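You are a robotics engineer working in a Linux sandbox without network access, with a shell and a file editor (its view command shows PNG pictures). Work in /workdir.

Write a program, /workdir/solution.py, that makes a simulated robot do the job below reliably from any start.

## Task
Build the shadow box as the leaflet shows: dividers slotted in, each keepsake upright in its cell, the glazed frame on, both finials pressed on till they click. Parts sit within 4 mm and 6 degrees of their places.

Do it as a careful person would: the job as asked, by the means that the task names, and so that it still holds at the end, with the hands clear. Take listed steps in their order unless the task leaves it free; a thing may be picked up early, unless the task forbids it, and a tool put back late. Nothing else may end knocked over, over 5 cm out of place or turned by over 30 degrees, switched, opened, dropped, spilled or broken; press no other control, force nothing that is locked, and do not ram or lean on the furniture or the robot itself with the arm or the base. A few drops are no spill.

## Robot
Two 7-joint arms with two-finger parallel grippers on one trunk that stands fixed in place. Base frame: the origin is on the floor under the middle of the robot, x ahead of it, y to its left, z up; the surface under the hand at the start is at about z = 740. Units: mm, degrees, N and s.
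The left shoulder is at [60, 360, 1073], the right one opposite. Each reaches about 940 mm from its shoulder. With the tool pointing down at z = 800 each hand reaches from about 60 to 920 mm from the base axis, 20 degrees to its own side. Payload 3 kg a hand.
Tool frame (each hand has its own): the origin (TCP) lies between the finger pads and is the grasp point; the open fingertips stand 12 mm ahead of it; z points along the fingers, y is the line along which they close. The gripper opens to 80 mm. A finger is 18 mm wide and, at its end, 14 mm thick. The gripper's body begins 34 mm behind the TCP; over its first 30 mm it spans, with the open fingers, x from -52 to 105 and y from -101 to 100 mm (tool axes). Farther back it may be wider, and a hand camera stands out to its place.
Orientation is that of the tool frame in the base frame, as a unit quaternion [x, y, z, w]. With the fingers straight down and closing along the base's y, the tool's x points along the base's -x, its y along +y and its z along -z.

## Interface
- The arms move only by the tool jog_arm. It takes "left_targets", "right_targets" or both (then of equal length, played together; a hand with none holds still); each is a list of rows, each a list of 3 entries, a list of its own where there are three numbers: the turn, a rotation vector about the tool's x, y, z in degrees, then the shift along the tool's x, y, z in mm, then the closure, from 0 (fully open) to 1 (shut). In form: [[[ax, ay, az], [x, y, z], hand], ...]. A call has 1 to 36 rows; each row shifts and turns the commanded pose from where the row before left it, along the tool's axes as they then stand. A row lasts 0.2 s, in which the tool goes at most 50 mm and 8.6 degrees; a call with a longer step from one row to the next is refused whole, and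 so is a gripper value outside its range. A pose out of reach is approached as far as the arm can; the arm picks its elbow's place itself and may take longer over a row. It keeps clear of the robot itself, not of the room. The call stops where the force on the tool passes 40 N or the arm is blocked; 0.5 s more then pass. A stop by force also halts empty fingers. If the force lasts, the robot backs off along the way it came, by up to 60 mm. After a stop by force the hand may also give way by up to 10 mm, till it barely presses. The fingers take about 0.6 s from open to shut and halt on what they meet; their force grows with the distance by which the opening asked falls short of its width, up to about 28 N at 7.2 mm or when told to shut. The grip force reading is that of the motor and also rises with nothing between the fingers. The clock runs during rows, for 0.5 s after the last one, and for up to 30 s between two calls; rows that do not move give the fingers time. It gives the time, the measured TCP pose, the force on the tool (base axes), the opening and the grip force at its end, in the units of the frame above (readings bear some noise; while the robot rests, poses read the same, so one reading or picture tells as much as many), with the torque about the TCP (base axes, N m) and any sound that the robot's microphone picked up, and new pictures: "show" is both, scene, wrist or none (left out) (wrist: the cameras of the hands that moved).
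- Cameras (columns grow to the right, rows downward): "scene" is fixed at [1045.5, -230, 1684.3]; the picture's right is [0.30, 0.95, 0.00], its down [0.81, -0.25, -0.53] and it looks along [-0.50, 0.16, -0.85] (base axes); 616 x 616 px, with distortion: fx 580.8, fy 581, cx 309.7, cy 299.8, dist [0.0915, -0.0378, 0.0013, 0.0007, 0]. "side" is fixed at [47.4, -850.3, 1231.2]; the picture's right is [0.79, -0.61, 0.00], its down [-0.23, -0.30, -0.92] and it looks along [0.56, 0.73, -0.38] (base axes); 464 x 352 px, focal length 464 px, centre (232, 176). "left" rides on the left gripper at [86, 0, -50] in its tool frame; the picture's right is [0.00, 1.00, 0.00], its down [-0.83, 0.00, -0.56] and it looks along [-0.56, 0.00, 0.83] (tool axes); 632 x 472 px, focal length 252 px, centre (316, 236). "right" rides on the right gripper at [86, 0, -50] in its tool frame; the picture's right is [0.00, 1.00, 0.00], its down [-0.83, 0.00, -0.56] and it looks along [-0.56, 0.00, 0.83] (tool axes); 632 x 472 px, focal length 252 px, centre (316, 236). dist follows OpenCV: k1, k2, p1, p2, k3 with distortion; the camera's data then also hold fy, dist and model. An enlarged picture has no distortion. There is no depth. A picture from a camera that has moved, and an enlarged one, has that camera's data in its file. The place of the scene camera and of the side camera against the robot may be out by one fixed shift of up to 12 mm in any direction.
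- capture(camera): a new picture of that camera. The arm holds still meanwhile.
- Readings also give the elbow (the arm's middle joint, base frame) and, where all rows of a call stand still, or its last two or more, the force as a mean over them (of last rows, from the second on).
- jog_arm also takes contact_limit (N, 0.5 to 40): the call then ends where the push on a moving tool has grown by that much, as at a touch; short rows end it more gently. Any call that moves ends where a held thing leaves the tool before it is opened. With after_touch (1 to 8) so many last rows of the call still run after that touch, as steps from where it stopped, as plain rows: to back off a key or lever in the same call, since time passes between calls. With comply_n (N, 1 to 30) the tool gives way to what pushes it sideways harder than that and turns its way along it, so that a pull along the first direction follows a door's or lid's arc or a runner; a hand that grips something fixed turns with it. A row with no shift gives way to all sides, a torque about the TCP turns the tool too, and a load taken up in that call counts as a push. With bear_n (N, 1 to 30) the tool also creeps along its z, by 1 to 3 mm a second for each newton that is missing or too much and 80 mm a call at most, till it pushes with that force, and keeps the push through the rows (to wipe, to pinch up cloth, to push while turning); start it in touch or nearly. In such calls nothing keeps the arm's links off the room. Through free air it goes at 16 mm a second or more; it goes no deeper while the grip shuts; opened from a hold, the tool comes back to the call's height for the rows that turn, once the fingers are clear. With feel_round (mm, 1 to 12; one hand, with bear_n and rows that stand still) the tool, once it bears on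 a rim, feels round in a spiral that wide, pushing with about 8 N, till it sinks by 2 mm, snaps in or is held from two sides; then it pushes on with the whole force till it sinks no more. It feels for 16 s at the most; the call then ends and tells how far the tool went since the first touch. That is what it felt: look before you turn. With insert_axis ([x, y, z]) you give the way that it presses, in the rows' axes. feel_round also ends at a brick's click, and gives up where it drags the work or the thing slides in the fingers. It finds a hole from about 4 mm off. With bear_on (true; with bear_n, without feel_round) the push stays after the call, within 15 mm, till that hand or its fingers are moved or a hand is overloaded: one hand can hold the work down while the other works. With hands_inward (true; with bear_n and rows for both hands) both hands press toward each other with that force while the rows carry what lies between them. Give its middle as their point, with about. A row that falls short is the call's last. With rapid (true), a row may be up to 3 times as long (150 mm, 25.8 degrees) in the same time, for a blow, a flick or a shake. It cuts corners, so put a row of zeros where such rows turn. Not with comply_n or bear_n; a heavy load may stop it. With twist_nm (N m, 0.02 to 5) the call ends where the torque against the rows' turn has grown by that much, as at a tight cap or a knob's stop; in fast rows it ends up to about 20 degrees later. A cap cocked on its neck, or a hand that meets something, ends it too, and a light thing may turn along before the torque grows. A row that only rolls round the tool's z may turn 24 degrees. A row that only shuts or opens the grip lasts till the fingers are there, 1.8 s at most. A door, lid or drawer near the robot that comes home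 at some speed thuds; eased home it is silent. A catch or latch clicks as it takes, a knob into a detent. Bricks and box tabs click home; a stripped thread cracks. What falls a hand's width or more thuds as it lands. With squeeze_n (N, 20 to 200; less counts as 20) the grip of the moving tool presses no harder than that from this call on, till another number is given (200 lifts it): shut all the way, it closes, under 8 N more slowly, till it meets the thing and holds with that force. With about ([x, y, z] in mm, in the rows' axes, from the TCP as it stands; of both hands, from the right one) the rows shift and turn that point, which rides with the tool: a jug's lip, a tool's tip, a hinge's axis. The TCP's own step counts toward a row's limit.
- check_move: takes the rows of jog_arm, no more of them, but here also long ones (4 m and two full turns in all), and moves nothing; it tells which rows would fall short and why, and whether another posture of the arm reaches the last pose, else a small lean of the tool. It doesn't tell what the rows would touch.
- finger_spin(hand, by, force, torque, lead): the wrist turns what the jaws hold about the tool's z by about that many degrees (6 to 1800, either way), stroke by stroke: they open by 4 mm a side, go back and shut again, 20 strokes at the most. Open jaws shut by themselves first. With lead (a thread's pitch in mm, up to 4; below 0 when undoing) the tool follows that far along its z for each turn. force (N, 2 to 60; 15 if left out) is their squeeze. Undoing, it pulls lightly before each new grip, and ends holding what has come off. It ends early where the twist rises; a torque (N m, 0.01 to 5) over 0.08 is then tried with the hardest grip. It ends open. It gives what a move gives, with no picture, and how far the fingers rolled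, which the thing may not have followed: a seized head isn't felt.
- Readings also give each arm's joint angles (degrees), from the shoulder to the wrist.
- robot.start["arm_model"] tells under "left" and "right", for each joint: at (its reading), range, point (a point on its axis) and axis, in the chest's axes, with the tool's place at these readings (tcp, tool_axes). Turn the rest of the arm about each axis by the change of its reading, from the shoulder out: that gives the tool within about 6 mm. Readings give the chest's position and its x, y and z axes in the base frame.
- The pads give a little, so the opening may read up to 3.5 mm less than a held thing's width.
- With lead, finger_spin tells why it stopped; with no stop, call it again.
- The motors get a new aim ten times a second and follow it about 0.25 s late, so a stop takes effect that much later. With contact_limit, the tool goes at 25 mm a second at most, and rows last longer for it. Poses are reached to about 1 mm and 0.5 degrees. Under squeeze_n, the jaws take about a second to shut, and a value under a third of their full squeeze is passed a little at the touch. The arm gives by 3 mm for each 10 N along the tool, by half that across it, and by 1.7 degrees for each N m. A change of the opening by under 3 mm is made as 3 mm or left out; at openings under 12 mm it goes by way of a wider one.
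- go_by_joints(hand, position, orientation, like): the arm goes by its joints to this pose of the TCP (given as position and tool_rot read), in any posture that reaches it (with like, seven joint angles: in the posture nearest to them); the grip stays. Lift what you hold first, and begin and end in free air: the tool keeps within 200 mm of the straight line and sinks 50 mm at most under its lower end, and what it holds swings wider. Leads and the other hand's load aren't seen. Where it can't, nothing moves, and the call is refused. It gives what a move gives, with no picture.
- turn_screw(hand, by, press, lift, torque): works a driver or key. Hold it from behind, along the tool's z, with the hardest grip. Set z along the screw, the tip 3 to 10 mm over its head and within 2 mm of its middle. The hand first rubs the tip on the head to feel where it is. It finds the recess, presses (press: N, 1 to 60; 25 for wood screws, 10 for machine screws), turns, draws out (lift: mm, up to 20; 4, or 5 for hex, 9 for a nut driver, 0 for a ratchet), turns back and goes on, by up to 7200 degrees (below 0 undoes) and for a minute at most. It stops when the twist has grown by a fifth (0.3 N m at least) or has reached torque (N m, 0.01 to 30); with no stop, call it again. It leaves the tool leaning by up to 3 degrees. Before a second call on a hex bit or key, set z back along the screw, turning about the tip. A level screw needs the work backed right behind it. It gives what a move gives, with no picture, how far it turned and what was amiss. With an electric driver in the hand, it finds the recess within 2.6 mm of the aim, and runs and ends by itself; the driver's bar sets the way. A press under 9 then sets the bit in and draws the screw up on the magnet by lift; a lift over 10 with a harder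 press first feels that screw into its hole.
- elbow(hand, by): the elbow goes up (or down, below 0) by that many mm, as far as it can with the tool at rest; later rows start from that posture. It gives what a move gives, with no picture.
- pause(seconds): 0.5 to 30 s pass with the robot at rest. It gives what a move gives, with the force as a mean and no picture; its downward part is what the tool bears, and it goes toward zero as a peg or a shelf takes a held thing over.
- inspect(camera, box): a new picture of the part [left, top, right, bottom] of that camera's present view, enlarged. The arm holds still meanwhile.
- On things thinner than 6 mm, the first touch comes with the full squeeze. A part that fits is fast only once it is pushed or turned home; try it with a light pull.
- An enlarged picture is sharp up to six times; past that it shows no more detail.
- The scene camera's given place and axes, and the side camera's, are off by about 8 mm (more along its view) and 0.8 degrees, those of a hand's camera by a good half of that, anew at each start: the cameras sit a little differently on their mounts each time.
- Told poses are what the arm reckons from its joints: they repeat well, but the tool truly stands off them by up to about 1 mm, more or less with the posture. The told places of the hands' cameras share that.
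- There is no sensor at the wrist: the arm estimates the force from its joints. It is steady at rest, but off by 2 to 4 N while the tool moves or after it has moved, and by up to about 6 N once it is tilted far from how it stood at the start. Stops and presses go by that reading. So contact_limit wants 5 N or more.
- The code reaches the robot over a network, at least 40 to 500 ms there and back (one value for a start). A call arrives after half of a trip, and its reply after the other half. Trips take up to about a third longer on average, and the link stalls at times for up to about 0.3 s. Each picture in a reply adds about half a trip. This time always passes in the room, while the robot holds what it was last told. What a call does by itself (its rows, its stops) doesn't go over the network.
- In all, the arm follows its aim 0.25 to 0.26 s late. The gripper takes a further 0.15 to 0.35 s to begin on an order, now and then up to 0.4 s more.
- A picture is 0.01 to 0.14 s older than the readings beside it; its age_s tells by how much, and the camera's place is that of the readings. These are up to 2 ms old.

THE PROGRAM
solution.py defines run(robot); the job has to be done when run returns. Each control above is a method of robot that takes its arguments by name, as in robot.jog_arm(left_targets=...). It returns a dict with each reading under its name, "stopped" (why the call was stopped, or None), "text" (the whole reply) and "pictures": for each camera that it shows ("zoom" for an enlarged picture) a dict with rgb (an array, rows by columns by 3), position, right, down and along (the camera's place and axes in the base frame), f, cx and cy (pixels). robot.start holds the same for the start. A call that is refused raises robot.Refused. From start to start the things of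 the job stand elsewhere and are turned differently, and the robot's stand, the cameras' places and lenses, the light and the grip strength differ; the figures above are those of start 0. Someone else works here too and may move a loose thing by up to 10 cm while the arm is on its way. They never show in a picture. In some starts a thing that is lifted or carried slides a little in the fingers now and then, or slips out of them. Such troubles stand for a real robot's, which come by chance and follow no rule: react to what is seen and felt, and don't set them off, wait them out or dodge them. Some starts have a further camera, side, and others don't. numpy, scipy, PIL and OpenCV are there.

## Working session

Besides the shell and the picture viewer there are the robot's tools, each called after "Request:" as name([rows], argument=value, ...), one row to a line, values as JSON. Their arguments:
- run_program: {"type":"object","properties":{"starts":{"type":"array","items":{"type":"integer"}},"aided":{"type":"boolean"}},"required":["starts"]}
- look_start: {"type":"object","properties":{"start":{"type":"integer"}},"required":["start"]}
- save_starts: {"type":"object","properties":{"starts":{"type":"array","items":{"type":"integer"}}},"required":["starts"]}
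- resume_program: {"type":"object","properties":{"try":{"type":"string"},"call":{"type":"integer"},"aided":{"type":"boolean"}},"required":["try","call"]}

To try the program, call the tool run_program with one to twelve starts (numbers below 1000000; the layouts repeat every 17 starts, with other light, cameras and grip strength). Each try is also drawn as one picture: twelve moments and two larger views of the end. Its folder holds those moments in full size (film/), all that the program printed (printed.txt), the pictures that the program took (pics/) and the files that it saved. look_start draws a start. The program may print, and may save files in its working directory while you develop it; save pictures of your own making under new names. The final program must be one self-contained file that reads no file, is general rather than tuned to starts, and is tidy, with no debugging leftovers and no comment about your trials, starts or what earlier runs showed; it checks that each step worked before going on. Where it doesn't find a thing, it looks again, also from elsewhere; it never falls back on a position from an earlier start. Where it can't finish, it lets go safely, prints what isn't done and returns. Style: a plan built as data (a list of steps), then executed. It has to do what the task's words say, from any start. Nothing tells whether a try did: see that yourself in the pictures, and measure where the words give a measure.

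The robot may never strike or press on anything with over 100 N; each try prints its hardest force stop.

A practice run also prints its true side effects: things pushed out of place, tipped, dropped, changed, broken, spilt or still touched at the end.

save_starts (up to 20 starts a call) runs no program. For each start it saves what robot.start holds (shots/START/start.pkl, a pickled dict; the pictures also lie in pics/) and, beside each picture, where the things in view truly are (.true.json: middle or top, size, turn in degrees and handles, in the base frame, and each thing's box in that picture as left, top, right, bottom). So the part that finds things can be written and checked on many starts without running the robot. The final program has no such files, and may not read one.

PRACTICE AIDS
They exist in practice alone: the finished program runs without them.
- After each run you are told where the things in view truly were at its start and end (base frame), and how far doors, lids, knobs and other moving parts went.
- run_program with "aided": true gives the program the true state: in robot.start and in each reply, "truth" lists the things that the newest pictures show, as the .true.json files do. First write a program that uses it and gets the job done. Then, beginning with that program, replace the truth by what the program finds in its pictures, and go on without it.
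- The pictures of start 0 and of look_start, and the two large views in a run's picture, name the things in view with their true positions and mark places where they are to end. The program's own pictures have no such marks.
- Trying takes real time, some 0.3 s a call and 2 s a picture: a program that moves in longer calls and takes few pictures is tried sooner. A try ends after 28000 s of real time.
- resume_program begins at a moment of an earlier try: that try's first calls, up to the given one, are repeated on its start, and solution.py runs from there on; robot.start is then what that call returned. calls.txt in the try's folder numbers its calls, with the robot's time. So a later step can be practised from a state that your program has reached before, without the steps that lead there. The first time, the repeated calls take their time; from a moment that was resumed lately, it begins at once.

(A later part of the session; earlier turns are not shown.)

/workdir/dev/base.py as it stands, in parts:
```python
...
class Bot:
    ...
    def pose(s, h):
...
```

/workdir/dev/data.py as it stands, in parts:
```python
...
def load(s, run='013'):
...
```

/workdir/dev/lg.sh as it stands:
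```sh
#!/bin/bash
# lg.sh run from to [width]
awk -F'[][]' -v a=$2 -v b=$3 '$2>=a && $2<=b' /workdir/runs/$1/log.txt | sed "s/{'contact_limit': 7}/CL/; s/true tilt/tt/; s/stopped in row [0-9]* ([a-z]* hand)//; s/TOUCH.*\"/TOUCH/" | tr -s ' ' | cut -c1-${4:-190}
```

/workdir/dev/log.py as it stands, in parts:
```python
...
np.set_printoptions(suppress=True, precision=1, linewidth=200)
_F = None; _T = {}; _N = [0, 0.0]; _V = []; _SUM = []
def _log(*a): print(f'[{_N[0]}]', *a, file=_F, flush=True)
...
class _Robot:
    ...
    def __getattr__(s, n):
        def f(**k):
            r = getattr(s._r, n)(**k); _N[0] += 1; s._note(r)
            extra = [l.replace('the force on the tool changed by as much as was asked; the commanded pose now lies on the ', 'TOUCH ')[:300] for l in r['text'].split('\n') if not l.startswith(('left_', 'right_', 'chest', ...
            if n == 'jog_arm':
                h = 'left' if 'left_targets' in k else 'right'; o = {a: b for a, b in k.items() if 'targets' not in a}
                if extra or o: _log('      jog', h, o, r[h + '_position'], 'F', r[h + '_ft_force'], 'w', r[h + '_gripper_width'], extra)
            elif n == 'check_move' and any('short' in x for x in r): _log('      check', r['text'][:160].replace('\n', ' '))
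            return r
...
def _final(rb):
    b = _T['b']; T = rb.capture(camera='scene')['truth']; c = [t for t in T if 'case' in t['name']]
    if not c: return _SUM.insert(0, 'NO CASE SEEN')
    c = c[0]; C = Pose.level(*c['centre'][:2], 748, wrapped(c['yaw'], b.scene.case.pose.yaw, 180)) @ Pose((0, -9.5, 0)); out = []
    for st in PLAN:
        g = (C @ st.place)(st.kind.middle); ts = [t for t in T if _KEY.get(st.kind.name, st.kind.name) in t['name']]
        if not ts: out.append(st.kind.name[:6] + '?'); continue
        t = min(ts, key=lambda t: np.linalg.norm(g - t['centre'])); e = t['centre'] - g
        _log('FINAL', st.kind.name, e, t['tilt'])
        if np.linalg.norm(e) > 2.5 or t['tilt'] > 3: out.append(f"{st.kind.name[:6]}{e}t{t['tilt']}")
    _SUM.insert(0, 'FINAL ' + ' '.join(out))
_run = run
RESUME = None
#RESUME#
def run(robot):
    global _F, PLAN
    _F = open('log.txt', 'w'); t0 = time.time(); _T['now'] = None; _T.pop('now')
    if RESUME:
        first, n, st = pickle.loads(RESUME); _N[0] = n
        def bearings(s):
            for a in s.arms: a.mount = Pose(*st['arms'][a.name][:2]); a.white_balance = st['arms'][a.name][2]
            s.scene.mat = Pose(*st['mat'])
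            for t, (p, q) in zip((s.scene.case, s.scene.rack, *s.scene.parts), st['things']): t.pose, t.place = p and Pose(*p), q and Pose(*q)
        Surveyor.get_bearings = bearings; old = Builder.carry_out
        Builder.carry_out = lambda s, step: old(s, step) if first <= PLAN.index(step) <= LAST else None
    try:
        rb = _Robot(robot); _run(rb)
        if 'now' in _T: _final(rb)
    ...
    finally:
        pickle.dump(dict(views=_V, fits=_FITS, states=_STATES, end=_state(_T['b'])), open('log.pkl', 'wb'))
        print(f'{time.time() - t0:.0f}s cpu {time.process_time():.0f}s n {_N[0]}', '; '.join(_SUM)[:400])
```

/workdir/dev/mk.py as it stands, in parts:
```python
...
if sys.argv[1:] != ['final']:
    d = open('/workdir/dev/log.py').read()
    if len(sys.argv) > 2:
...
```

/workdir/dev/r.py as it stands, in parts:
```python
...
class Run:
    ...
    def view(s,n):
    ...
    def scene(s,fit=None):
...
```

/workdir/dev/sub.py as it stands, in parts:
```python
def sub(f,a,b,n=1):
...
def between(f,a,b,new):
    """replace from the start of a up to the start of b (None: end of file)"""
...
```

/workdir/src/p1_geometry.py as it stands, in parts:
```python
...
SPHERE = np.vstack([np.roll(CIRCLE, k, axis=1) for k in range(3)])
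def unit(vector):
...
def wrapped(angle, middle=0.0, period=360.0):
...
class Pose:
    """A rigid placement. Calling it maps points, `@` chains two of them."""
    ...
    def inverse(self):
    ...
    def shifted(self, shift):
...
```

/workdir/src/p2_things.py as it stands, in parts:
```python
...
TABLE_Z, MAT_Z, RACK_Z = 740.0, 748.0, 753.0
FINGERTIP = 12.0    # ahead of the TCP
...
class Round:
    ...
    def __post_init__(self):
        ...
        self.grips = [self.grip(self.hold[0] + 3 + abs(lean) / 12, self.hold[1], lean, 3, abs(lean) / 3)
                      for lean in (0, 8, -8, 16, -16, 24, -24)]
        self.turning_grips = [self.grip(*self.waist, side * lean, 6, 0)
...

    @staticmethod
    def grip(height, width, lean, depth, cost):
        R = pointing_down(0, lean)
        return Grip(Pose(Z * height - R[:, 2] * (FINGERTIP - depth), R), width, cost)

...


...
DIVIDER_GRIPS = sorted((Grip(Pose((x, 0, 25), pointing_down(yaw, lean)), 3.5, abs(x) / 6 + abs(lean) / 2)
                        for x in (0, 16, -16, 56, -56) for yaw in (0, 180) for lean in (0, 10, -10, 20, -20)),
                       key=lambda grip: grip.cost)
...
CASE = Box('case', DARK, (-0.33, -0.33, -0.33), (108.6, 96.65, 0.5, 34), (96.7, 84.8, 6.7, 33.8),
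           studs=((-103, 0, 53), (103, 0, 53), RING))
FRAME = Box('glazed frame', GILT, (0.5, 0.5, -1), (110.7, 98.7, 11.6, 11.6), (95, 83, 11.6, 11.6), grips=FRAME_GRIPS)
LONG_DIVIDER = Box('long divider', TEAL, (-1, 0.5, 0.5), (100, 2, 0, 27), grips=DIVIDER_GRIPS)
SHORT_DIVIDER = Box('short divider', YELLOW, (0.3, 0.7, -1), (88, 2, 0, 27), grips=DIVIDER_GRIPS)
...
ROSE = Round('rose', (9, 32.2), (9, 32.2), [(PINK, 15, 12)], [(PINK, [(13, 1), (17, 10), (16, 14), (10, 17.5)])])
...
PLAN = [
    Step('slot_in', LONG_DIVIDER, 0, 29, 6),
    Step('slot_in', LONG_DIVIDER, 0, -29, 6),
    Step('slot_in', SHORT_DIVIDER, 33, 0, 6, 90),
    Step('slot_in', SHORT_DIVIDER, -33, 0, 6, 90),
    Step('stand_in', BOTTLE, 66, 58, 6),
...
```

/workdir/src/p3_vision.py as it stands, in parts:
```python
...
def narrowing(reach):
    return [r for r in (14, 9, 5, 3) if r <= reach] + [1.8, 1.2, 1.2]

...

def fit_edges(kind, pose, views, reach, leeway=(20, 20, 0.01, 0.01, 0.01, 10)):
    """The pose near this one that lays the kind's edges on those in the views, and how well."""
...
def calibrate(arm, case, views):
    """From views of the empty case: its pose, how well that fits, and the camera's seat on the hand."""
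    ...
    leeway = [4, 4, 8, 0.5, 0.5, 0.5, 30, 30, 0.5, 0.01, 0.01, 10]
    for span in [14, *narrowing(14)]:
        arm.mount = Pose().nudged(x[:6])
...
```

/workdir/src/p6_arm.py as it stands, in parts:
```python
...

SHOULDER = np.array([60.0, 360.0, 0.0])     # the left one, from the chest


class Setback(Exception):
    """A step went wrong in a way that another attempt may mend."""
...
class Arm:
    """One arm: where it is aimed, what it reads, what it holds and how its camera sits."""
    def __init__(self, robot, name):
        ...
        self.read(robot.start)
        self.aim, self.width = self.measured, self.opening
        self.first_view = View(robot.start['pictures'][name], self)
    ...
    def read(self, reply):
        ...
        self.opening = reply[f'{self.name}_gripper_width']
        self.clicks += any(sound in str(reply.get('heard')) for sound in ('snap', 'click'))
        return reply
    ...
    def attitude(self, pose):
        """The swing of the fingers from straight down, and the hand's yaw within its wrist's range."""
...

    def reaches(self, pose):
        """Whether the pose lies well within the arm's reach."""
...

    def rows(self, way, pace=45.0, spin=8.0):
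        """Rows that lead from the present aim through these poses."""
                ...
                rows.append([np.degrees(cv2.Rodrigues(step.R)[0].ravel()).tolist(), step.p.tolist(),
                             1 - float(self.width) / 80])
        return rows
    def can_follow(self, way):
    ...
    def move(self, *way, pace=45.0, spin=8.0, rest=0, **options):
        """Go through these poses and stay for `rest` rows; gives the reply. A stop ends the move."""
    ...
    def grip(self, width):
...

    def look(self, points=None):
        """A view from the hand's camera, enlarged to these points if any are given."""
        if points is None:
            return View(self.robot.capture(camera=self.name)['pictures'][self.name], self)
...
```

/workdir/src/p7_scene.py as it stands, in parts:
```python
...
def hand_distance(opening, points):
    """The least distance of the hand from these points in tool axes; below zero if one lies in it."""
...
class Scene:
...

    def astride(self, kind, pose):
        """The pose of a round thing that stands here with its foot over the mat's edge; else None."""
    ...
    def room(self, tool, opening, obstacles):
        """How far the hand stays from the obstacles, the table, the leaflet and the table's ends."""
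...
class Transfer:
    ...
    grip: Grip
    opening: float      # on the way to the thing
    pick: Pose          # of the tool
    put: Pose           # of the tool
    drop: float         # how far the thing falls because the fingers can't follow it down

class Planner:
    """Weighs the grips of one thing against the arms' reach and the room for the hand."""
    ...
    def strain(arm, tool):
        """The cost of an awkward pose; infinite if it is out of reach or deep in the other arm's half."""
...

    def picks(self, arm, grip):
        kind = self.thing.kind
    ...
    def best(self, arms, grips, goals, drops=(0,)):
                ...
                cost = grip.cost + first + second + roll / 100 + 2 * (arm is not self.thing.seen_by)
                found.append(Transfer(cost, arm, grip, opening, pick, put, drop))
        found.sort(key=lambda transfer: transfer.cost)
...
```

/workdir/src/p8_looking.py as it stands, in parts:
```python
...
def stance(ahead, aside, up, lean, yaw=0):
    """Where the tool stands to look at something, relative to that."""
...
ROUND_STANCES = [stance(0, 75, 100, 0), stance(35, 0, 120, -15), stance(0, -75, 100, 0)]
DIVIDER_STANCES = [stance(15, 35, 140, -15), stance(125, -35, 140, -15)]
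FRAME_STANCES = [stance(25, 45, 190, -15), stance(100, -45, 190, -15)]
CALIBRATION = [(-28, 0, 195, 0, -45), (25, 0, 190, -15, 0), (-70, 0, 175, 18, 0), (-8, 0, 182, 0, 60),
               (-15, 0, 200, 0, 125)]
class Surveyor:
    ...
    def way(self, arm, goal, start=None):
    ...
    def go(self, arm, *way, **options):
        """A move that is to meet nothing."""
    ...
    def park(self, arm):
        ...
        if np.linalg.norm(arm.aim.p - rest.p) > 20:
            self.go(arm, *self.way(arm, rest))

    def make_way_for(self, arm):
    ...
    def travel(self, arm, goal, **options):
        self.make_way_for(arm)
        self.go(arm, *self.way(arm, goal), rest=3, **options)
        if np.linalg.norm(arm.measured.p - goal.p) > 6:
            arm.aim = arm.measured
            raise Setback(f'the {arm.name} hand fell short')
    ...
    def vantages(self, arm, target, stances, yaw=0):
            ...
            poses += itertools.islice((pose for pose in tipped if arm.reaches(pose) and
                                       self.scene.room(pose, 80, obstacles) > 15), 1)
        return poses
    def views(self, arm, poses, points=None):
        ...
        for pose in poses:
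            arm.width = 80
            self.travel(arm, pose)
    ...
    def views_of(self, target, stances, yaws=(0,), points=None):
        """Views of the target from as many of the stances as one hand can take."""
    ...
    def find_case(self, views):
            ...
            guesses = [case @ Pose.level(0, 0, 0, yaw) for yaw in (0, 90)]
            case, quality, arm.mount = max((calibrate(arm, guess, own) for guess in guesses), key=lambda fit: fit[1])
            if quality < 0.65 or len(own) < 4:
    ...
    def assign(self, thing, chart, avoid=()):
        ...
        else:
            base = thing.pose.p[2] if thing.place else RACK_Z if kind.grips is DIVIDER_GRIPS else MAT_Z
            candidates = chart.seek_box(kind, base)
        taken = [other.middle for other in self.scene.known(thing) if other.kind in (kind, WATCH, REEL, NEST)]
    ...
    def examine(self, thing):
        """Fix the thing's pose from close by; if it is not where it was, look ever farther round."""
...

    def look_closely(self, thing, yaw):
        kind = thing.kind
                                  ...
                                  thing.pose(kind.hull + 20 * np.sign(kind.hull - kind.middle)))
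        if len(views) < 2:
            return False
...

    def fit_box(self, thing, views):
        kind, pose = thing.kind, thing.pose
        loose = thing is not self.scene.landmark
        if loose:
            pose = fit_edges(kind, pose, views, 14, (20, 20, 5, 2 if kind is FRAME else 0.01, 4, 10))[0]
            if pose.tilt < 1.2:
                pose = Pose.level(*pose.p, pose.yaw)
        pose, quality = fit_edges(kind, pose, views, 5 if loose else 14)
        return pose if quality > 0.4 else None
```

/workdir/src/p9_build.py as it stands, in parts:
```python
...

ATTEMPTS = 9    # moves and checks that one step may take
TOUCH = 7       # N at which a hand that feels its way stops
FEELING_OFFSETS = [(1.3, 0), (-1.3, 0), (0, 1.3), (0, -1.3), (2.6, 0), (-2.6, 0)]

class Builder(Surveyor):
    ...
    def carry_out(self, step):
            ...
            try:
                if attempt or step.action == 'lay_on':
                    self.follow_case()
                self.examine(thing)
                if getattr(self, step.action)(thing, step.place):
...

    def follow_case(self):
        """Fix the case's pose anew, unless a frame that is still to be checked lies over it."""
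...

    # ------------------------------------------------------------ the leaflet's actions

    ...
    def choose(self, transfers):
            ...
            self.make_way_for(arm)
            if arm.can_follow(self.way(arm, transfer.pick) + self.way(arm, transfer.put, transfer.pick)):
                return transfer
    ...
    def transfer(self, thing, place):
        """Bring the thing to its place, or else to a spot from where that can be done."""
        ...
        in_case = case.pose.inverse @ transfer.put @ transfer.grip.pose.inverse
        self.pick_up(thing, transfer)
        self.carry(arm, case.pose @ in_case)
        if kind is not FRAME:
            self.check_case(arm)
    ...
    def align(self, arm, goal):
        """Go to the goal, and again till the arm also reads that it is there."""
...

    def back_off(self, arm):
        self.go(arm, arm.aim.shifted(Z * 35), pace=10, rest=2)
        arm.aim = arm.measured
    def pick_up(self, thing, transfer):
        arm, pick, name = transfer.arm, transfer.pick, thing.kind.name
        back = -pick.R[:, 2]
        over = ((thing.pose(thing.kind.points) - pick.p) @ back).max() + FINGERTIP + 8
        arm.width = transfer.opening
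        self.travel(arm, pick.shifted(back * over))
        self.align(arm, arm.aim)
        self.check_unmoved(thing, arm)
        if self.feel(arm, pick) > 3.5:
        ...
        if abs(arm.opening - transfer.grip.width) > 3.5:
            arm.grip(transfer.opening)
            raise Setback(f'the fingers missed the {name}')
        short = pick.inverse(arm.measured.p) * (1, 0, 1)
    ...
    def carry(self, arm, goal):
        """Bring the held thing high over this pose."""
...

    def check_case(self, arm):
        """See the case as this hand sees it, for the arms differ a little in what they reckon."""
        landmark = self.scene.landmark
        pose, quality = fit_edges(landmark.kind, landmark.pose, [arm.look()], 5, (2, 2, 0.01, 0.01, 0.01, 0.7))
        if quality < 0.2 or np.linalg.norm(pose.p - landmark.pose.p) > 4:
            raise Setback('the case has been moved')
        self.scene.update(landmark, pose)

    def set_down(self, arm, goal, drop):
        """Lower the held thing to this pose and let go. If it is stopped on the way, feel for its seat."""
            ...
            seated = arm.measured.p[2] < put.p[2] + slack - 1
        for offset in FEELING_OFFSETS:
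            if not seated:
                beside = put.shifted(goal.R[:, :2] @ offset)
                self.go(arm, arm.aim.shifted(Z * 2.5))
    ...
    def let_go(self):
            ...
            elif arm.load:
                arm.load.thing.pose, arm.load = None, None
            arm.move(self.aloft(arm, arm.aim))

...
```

View /workdir/runs/019_start112/film.png

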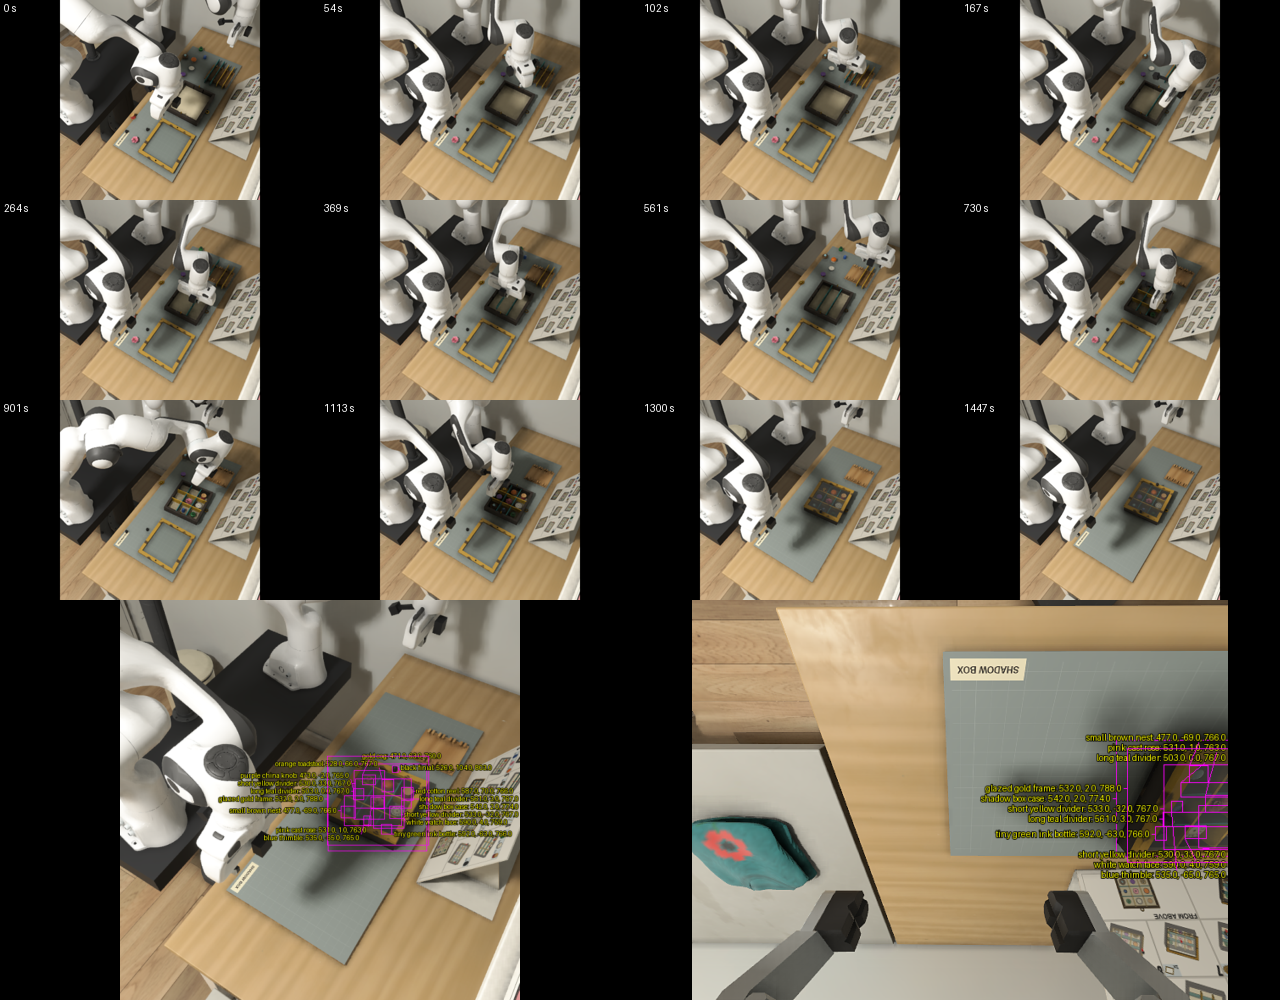

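```bash
cd /workdir && dev/lg.sh 019_start118 705 840 215 | grep -v "align\|edges case\|examined case\|mispl"; cat > /tmp/t.py <<'E'
exec(open('dev/r.py').read())
import types
R=Run('019_start106'); f=[f for f in R.fits if f['kind']=='rose'][0]; sc=R.scene(f)
th=[t for t in sc.parts if t.kind is ROSE][0]; th.pose=Pose(Pose(*f['end'])(ROSE.middle)-ROSE.middle); print(th.pose.p, sc.mat.p)
arm=Arm.__new__(Arm); arm.side=-1; arm.shoulder=np.array([60,-360,1073.])
P=Planner(sc,th)
for g in ROSE.grips:
    r=[(int(s.yaw),round(sc.room(th.pose@s@g.pose,g.width+5,P.obstacles),1)) for s in ROSE.turns if P.strain(arm,th.pose@s@g.pose)<np.inf]
    print(round(g.cost,1),round(hand_distance(g.width+4,g.pose.inverse(ROSE.points)),1),r)
E
python /tmp/t.py
```

```text
[709] round rose [705, 707, 709] shift [ 0. -1.1 1.5] tilt 3 like [2.6 2.7 2.7] ERR [ 0.5 -0.7 0.8] tt 0 yaw -91.0
[709] examined rose [743.3 51.3 755.3] yaw 0.0 tilt 0.0 ERR [ 0.3 -0.7 1. ] tt 0 yaw -91.0
[709] STEP 9 toadstool at (-66, 0) in the case
[715] round toadstool [713, 715] shift [12.3 20.8 -7.2] tilt 179 like [2.8 2.7] ERR [ 1.7 0.5 -1.2] tt 180 yaw 1.0
[715] examined toadstool [649.5 528.5 764.8] yaw -174.6 tilt 179.3 ERR [ 1.7 0.5 -1.2] tt 180 yaw 1.0
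[715] ASIDE toadstool
[716] transfer left cost 115.3 open 46.2 drop 0 grip [3. 0. 8.8] pick [646.6 528.3 755.9] [ 2.9 -30.6 0. 5.4] put [579.2 429.9 768.5] [ 0. 50. -0. 0.]
[721] SETBACK the toadstool has been moved
[733] round toadstool [731, 733] shift [-0.9 -0.1 1.2] tilt 179 like [2.8 2.8] ERR [ 0.7 0.4 -0.1] tt 180 yaw 1.0
[733] examined toadstool [648.8 528.4 765.9] yaw 14.7 tilt 179.5 ERR [ 0.7 0.4 -0.1] tt 180 yaw 1.0
[733] ASIDE toadstool
[734] transfer left cost 112.5 open 46.2 drop 0 grip [-4.3 0. 9.8] pick [653.1 528.2 756.1] [ 2.5 46.4 -0. -3.3] put [673.2 430. 769.6] [ 0. -34. 0. 0.]
[735] jog left {} [675.5, 524.6, 791.1] F [1.0, 0.2, -0.6] w 46.8 ['left hand out of reach, approached as far as the arm can: row 9 (row 9: the arm is stretched; short by 12.0 mm and 0.0 degrees)']
[735] SETBACK the left hand fell short
[747] round toadstool [745, 747] shift [ 0.8 0.1 -1.1] tilt 180 like [2.8 2.8] ERR [ 1.5 0.6 -1.1] tt 180 yaw 1.0
[747] examined toadstool [649.5 528.6 764.9] yaw 65.8 tilt 179.8 ERR [ 1.5 0.6 -1.1] tt 180 yaw 1.0
[747] ASIDE toadstool
[748] transfer left cost 114.9 open 46.2 drop 0 grip [3. 0. 8.8] pick [646.6 528. 756.1] [ 5.9 -29.3 0. 11.8] put [579.2 429.9 768.5] [ 0. 50. -0. 0.]
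[755] jog left CL [647.0, 527.9, 755.8] F [1.0, 0.7, -1.1] w 46.8 []
[757] picked w 30.8 short [-0.5 0. 0.2]
[764] jog left CL [579.0, 430.5, 766.8] F [0.7, 1.6, 0.5] w 30.8 []
[778] round toadstool [774, 776, 778] shift [ 2.2 1.4 -0.1] tilt 100 like [2.8 2.6 2.8] ERR [ 0.6 -0.1 -0.5] tt 99 yaw -60.0
[778] examined toadstool [590.5 431.9 765.8] yaw -0.1 tilt 99.9 ERR [ 0.6 -0.1 -0.5] tt 99 yaw -60.0
[778] ASIDE toadstool
[779] transfer left cost 17.5 open 46.2 drop 0 grip [ 5.3 0. 16.8] pick [573. 432. 768.1] [ -0. -37.9 0. -0.1] put [580.1 429.9 767.7] [ 0. 52. -0. 0.]
[786] jog left CL [573.2, 432.0, 768.0] F [1.1, -0.1, -2.7] w 46.1 []
[788] picked w 30.7 short [-0. 0. -0.2]
[795] jog left CL [580.0, 429.7, 767.1] F [-0.8, 0.8, -1.8] w 30.7 []
[809] round toadstool [805, 807, 809] shift [ 3.7 0.1 -1.4] tilt 1 like [2.9 2.8 2.8] ERR [ 1.2 -0.2 0.2] tt 0 yaw -165.0
[809] examined toadstool [579.2 429.8 748.1] yaw 0.0 tilt 0.0 ERR [ 1.2 -0.2 0.1] tt 0 yaw -165.0
[810] transfer left cost 5.2 open 46.2 drop 0 grip [ 0. 0. 23.] pick [579.2 429.8 771.1] [0. 0. 0. 0.] put [743.7 118.3 777. ] [ 0. -0. 0. -35.9]
[815] jog left CL [579.6, 430.1, 770.4] F [0.8, 0.7, -1.7] w 45.9 []
[817] picked w 30.5 short [ 0.2 0. -0.6]
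[824] jog left CL [744.6, 118.4, 776.2] F [0.1, 0.6, 1.5] w 30.5 []
[838] round toadstool [834, 836, 838] shift [0.4 0.7 0.7] tilt 0 like [2.7 2.8 2.7] ERR [0.9 0.3 0.5] tt 0 yaw 158.0
[838] examined toadstool [744.9 119.3 754.5] yaw 0.0 tilt 0.0 ERR [0.9 0.3 0.5] tt 0 yaw 158.0
[838] STEP 10 nest at (66, -58) in the case
[ 265.2 -343.5  739.6] [455.7 -49.8 740. ]
0.0 1.1 []
2.7 1.1 []
2.7 1.1 []
5.3 1.1 []
5.3 1.1 []
8.0 1.3 []
8.0 1.3 []
```

```bash
cd /workdir && cat > /tmp/e.py <<'E'
exec(open('dev/sub.py').read())
sub('src/p2_things.py',"for lean in (0, 8, -8, 16, -16, 24, -24)]","for lean in sorted(range(-40, 41, 8), key=abs)]")
sub('src/p3_vision.py',"(14, 9, 5, 3) if r <= reach","(36, 22, 14, 9, 5, 3) if r <= reach")
sub('src/p3_vision.py',"for span in [14, *narrowing(14)]:","for span in [36, *narrowing(36)]:")
sub('src/p6_arm.py',"self.aim, self.width = self.measured, self.opening","self.aim, self.width = self.measured, OPEN")
sub('src/p6_arm.py',"1 - float(self.width) / 80]","1 - float(self.width) / OPEN]")
sub('src/p6_arm.py',"from the chest\n","from the chest\nOPEN = 80.0\n")
sub('src/p6_arm.py',"        self.clicks +=","        self.elbow = np.array(reply[f'{self.name}_elbow'])\n        self.clicks +=")
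between('src/p6_arm.py','    def reaches','    def rows','''    def wrist(self, pose):
        """Where the wrist is, from the shoulder, when the elbow is up."""
        fingers = pose.R[:, 2]
        flange = pose.p - 207 * fingers - self.shoulder
        return flange - 88 * unit(flange - fingers * (flange @ fingers))

    def reaches(self, pose):
        """Whether the pose lies well within the arm's reach."""
        return 228 < np.linalg.norm(self.wrist(pose)) < 708 and abs(self.attitude(pose)[3] + 80 * self.side) < 150

    def raise_elbow(self):
        """An elbow that has swung out sideways is brought back up, away from walls."""
        sideways = unit(np.cross(Z, self.wrist(self.measured)))
        if (self.elbow - self.shoulder) @ sideways * self.side > 70:
            self.read(self.robot.elbow(hand=self.name, by=150))

''')
sub('src/p7_scene.py','''    def astride(self''','''    def rest_height(self, kind, pose):
        """The height at which a box of this kind rests, if nothing is amiss, where this pose is."""
        if self.case.pose and (np.abs(self.case.pose.inverse(pose.p)[:2]) < CASE.half).all():
            return MAT_Z + next((step.z for step in PLAN if step.kind is kind), 0)
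        return RACK_Z if kind.grips is DIVIDER_GRIPS else MAT_Z

    def astride(self''')
sub('src/p7_scene.py','''    opening: float      # on the way to the thing
    pick: Pose          # of the tool
''','''    opening: float      # on the way to the thing
    approach: Pose      # of the tool, with the fingertips just clear of the thing
    pick: Pose          # of the tool
''')
sub('src/p7_scene.py',"opening, pick, put, drop))","opening, self.approach(pick), pick, put, drop))")
sub('src/p7_scene.py','''    def picks(self''','''    def approach(self, pick):
        back = -pick.R[:, 2]
        over = ((self.thing.pose(self.thing.kind.points) - pick.p) @ back).max() + FINGERTIP + 8
        return pick.shifted(back * over)

    def picks(self''')
f='src/p8_looking.py'
sub(f,'''DIVIDER_STANCES = [stance(15, 35, 140, -15), stance(125, -35, 140, -15)]
FRAME_STANCES = [stance(25, 45, 190, -15), stance(100, -45, 190, -15)]
''','''BOX_STANCES = [stance(35, 75, 165, -15), stance(35, -75, 165, -15)]
''')
sub(f,"room(pose, 80, obstacles)","room(pose, OPEN, obstacles)")
sub(f,"arm.width = 80","arm.width = OPEN")
sub(f,'''            self.go(arm, *self.way(arm, rest))
''','''            arm.raise_elbow()
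            self.go(arm, *self.way(arm, rest))
''')
sub(f,'''        self.make_way_for(arm)
        self.go(arm, *self.way(arm, goal), rest=3''','''        self.make_way_for(arm)
        if not arm.load:
            arm.raise_elbow()
        self.go(arm, *self.way(arm, goal), rest=3''')
sub(f,'''points=None):
        """Views of the target from as many of the stances as one hand can take."""
        arms = sorted(self.arms, key''','''points=None, arms=None):
        """Views of the target from as many of the stances as one hand can take."""
        arms = sorted(arms or self.arms, key''')
sub(f,'''            base = thing.pose.p[2] if thing.place else RACK_Z if kind.grips is DIVIDER_GRIPS else MAT_Z
''','''            base = thing.pose.p[2] if thing.place else RACK_Z if kind.grips is DIVIDER_GRIPS else MAT_Z
''')
between(f,'    def look_closely','        if len(views) < 2','''    def look_closely(self, thing, yaw, arms=None):
        kind = thing.kind
        if isinstance(kind, Round):
            views = self.views_of(thing.middle, ROUND_STANCES, (yaw, -yaw), thing.middle + SPHERE * 38)
        else:
            yaws = (yaw, yaw + 45, yaw - 45)
            if kind.grips is DIVIDER_GRIPS:
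                yaws = sorted((wrapped(thing.pose.yaw + flip) for flip in (0, 180)), key=abs)
            surroundings = thing.pose(kind.hull + 15 * np.sign(kind.hull - kind.middle))
            views = self.views_of(thing.middle, BOX_STANCES, yaws, surroundings, arms)
''')
between(f,'    def fit_box',None,'''    def fit_box(self, thing, views):
        """A box is taken to lie level at its usual height unless the views clearly tell otherwise."""
        kind, start = thing.kind, thing.pose
        level = Pose.level(*start.p[:2], self.scene.rest_height(kind, start), start.yaw)
        pose, quality = best_fit(fit_edges(kind, level, views, reach) for reach in (9, 36))
        if thing is not self.scene.landmark:
            leeway = (20, 20, 5, 2 if kind is FRAME else 0.01, 4, 10)
            free, free_quality = best_fit(fit_edges(kind, guess, views, 14, leeway) for guess in (start, pose))
            if np.abs(free(kind.hull) - pose(kind.hull))[:, 2].max() > 2.5 and free_quality > quality:
                pose, quality = free, free_quality
        return pose if quality > 0.4 else None
''')
sub(f,"max((calibrate(arm, guess, own) for guess in guesses), key=lambda fit: fit[1])","best_fit(calibrate(arm, guess, own) for guess in guesses)")
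sub('src/p3_vision.py','''def fit_edges(''','''def best_fit(fits):
    return max(fits, key=lambda fit: fit[1])


def fit_edges(''')
f='src/p9_build.py'
sub(f,"ATTEMPTS = 9 ","ATTEMPTS = 12")
sub(f,"self.way(arm, transfer.pick) + self.way(arm, transfer.put, transfer.pick)","[*self.way(arm, transfer.approach), transfer.pick, *self.way(arm, transfer.put, transfer.pick)]")
sub(f,'''            if arm.can_follow([*self.way(arm, transfer.approach), transfer.pick, *self.way(arm, transfer.put, transfer.pick)]):
''','''            there = self.way(arm, transfer.approach)
            if arm.can_follow([*there, transfer.pick, *self.way(arm, transfer.put, transfer.pick)]):
''')
sub(f,'''        self.pick_up(thing, transfer)
        self.carry(arm, case.pose @ in_case)
''','''        if not self.covered():
            # The same hand, turned the same way, shares its errors between looking and placing.
            self.look_closely(self.scene.landmark, arm.attitude(transfer.put)[3], [arm])
        self.pick_up(thing, transfer)
        self.carry(arm, case.pose @ in_case)
''')
sub(f,'''                if attempt or step.action == 'lay_on':
                    self.follow_case()
''','''                if attempt and not self.covered():
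                    self.examine(scene.landmark)
''')
between(f,'    def follow_case','    # ------------------------------------------------------------ the leaflet','''    def covered(self):
        """Whether the case lies under a frame that is not yet known to be seated."""
        case, frame = self.scene.case, self.scene.frame
        return frame.pose and not frame.place and np.linalg.norm(frame.pose.p - case.pose.p) < 80

''')
between(f,'        back = -pick.R[:, 2]\n        over','        self.align(arm, arm.aim)\n        self.check_unmoved','''        arm.width = transfer.opening
        self.travel(arm, transfer.approach)
''')
sub(f,"> 3.5:\n            arm.grip(transfer.opening)","> min(3.5, transfer.grip.width / 2):\n            arm.grip(transfer.opening)")
between(f,'    def check_case','    def set_down','''    def check_case(self, arm):
        landmark = self.scene.landmark
        pose, quality = fit_edges(landmark.kind, landmark.pose, [arm.look()], 5, (2, 2, 1, 0.01, 0.01, 0.7))
        if quality < 0.2 or np.linalg.norm(pose.p - landmark.pose.p) > 4:
            raise Setback('the case has been moved')

''')
sub(f,'''        for offset in FEELING_OFFSETS:
            if not seated:
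''','''        first_touch = arm.measured.p[2]
        for offset in FEELING_OFFSETS:
            if not seated and arm.measured.p[2] > max(first_touch - 4, put.p[2] + JAMMED.get(kind, 0)):
''')
sub(f,"FEELING_OFFSETS = [","JAMMED = {LONG_DIVIDER: 17, SHORT_DIVIDER: 17}     # stopped lower than this, it has slewed in the fingers\nFEELING_OFFSETS = [")
sub(f,'''    def back_off(self, arm):
        self.go(arm, arm.aim.shifted(Z * 35), pace=10, rest=2)''','''    @staticmethod
    def back_off(arm):
        arm.move(arm.aim.shifted(Z * 35), pace=10, rest=2)''')
sub(f,'''                arm.load.thing.pose, arm.load = None, None
''','''                lost = arm.measured @ arm.load.pose
                arm.load.thing.pose, arm.load = Pose.level(*lost.p[:2], MAT_Z, lost.yaw), None
''')
# dev log
f='dev/log.py'
sub(f,"            if n == 'jog_arm':","""            if n in ('jog_arm', 'elbow'): _J.append((_N[0], n, *[(r[h + '_position'], r[h + '_tool_rot'], r[h + '_elbow'], r[h + '_joint angles']) for h in ('left', 'right')]))
            if n == 'elbow': _log('      elbow', k, _J[-2][2 + (k['hand'] == 'right')][2], r[k['hand'] + '_elbow'], extra)
            if any('leant' in e for e in extra) and 'LEANT' not in _SUM: _SUM.append('LEANT')
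            if n == 'jog_arm':""")
sub(f,"_F = None;","_J = []; _F = None;")
sub(f,"views=_V,","views=_V, joints=_J,")
sub(f,"    if not c: return","    if not c or not b.scene.case.pose: return")
sub(f,"        if np.linalg.norm(e) > 2.5 or t['tilt'] > 3:","        if 2.5 < np.linalg.norm(e) < 60 or (t['tilt'] > 3 and np.linalg.norm(e) < 60):")
sub(f,"_run = run\n","_run = run\n_print = print\ndef print(*a, **k): _print(*([str(a[0])[:90], str(a[1])[:30]] if a and str(a[0]).startswith('Stopped') else a), **k)\n")
sub(f,"'; '.join(_SUM)[:400]","'; '.join(_SUM)[:330]")
E
python /tmp/e.py; python dev/mk.py; cat > /tmp/t.py <<'E'
exec(open('dev/r.py').read())
import os
from multiprocessing import Pool
def job(name):
    R=Run(name); ns=[n for n in sorted(R.rec) if 10<n<=20]
    if not ns: return name
    arm=R.arms['right']; arm.mount=Pose(); vs=[R.view(n) for n in ns]
    t=[t for n in ns for t in R.rec[n]['truth'] if 'case' in t['name']][0]
    C=Pose.level(*t['centre'][:2],748,t['yaw'])@Pose((0,-9.5,0)); out=[]
    for d in ((0,-25,0),(30,0,3),(-20,32,-3),(0,0,90)):
        out.append(round(calibrate(arm,C@Pose.level(*d[:2],0,d[2]),vs)[1],2))
    return name,out
print(*Pool(2).map(job,[os.path.basename(d) for d in sorted(glob.glob('runs/019*')) if '104' not in d]),sep='\n')
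E
time python /tmp/t.py
```

```text
('019_start102', [np.float64(0.89), np.float64(0.89), np.float64(0.89), np.float64(0.21)])
('019_start105', [np.float64(0.89), np.float64(0.89), np.float64(0.89), np.float64(0.24)])
('019_start106', [np.float64(0.87), np.float64(0.87), np.float64(0.87), np.float64(0.45)])
('019_start107', [np.float64(0.89), np.float64(0.89), np.float64(0.89), np.float64(0.31)])
('019_start108', [np.float64(0.92), np.float64(0.92), np.float64(0.91), np.float64(0.35)])
('019_start109', [np.float64(0.92), np.float64(0.92), np.float64(0.92), np.float64(0.26)])
('019_start110', [np.float64(0.95), np.float64(0.95), np.float64(0.95), np.float64(0.27)])
('019_start111', [np.float64(0.89), np.float64(0.9), np.float64(0.89), np.float64(0.29)])
('019_start112', [np.float64(0.88), np.float64(0.88), np.float64(0.88), np.float64(0.33)])
('019_start117', [np.float64(0.93), np.float64(0.93), np.float64(0.93), np.float64(0.18)])
('019_start118', [np.float64(0.92), np.float64(0.92), np.float64(0.92), np.float64(0.32)])
real	0m9.735s
user	0m16.866s
sys	0m0.711s
```

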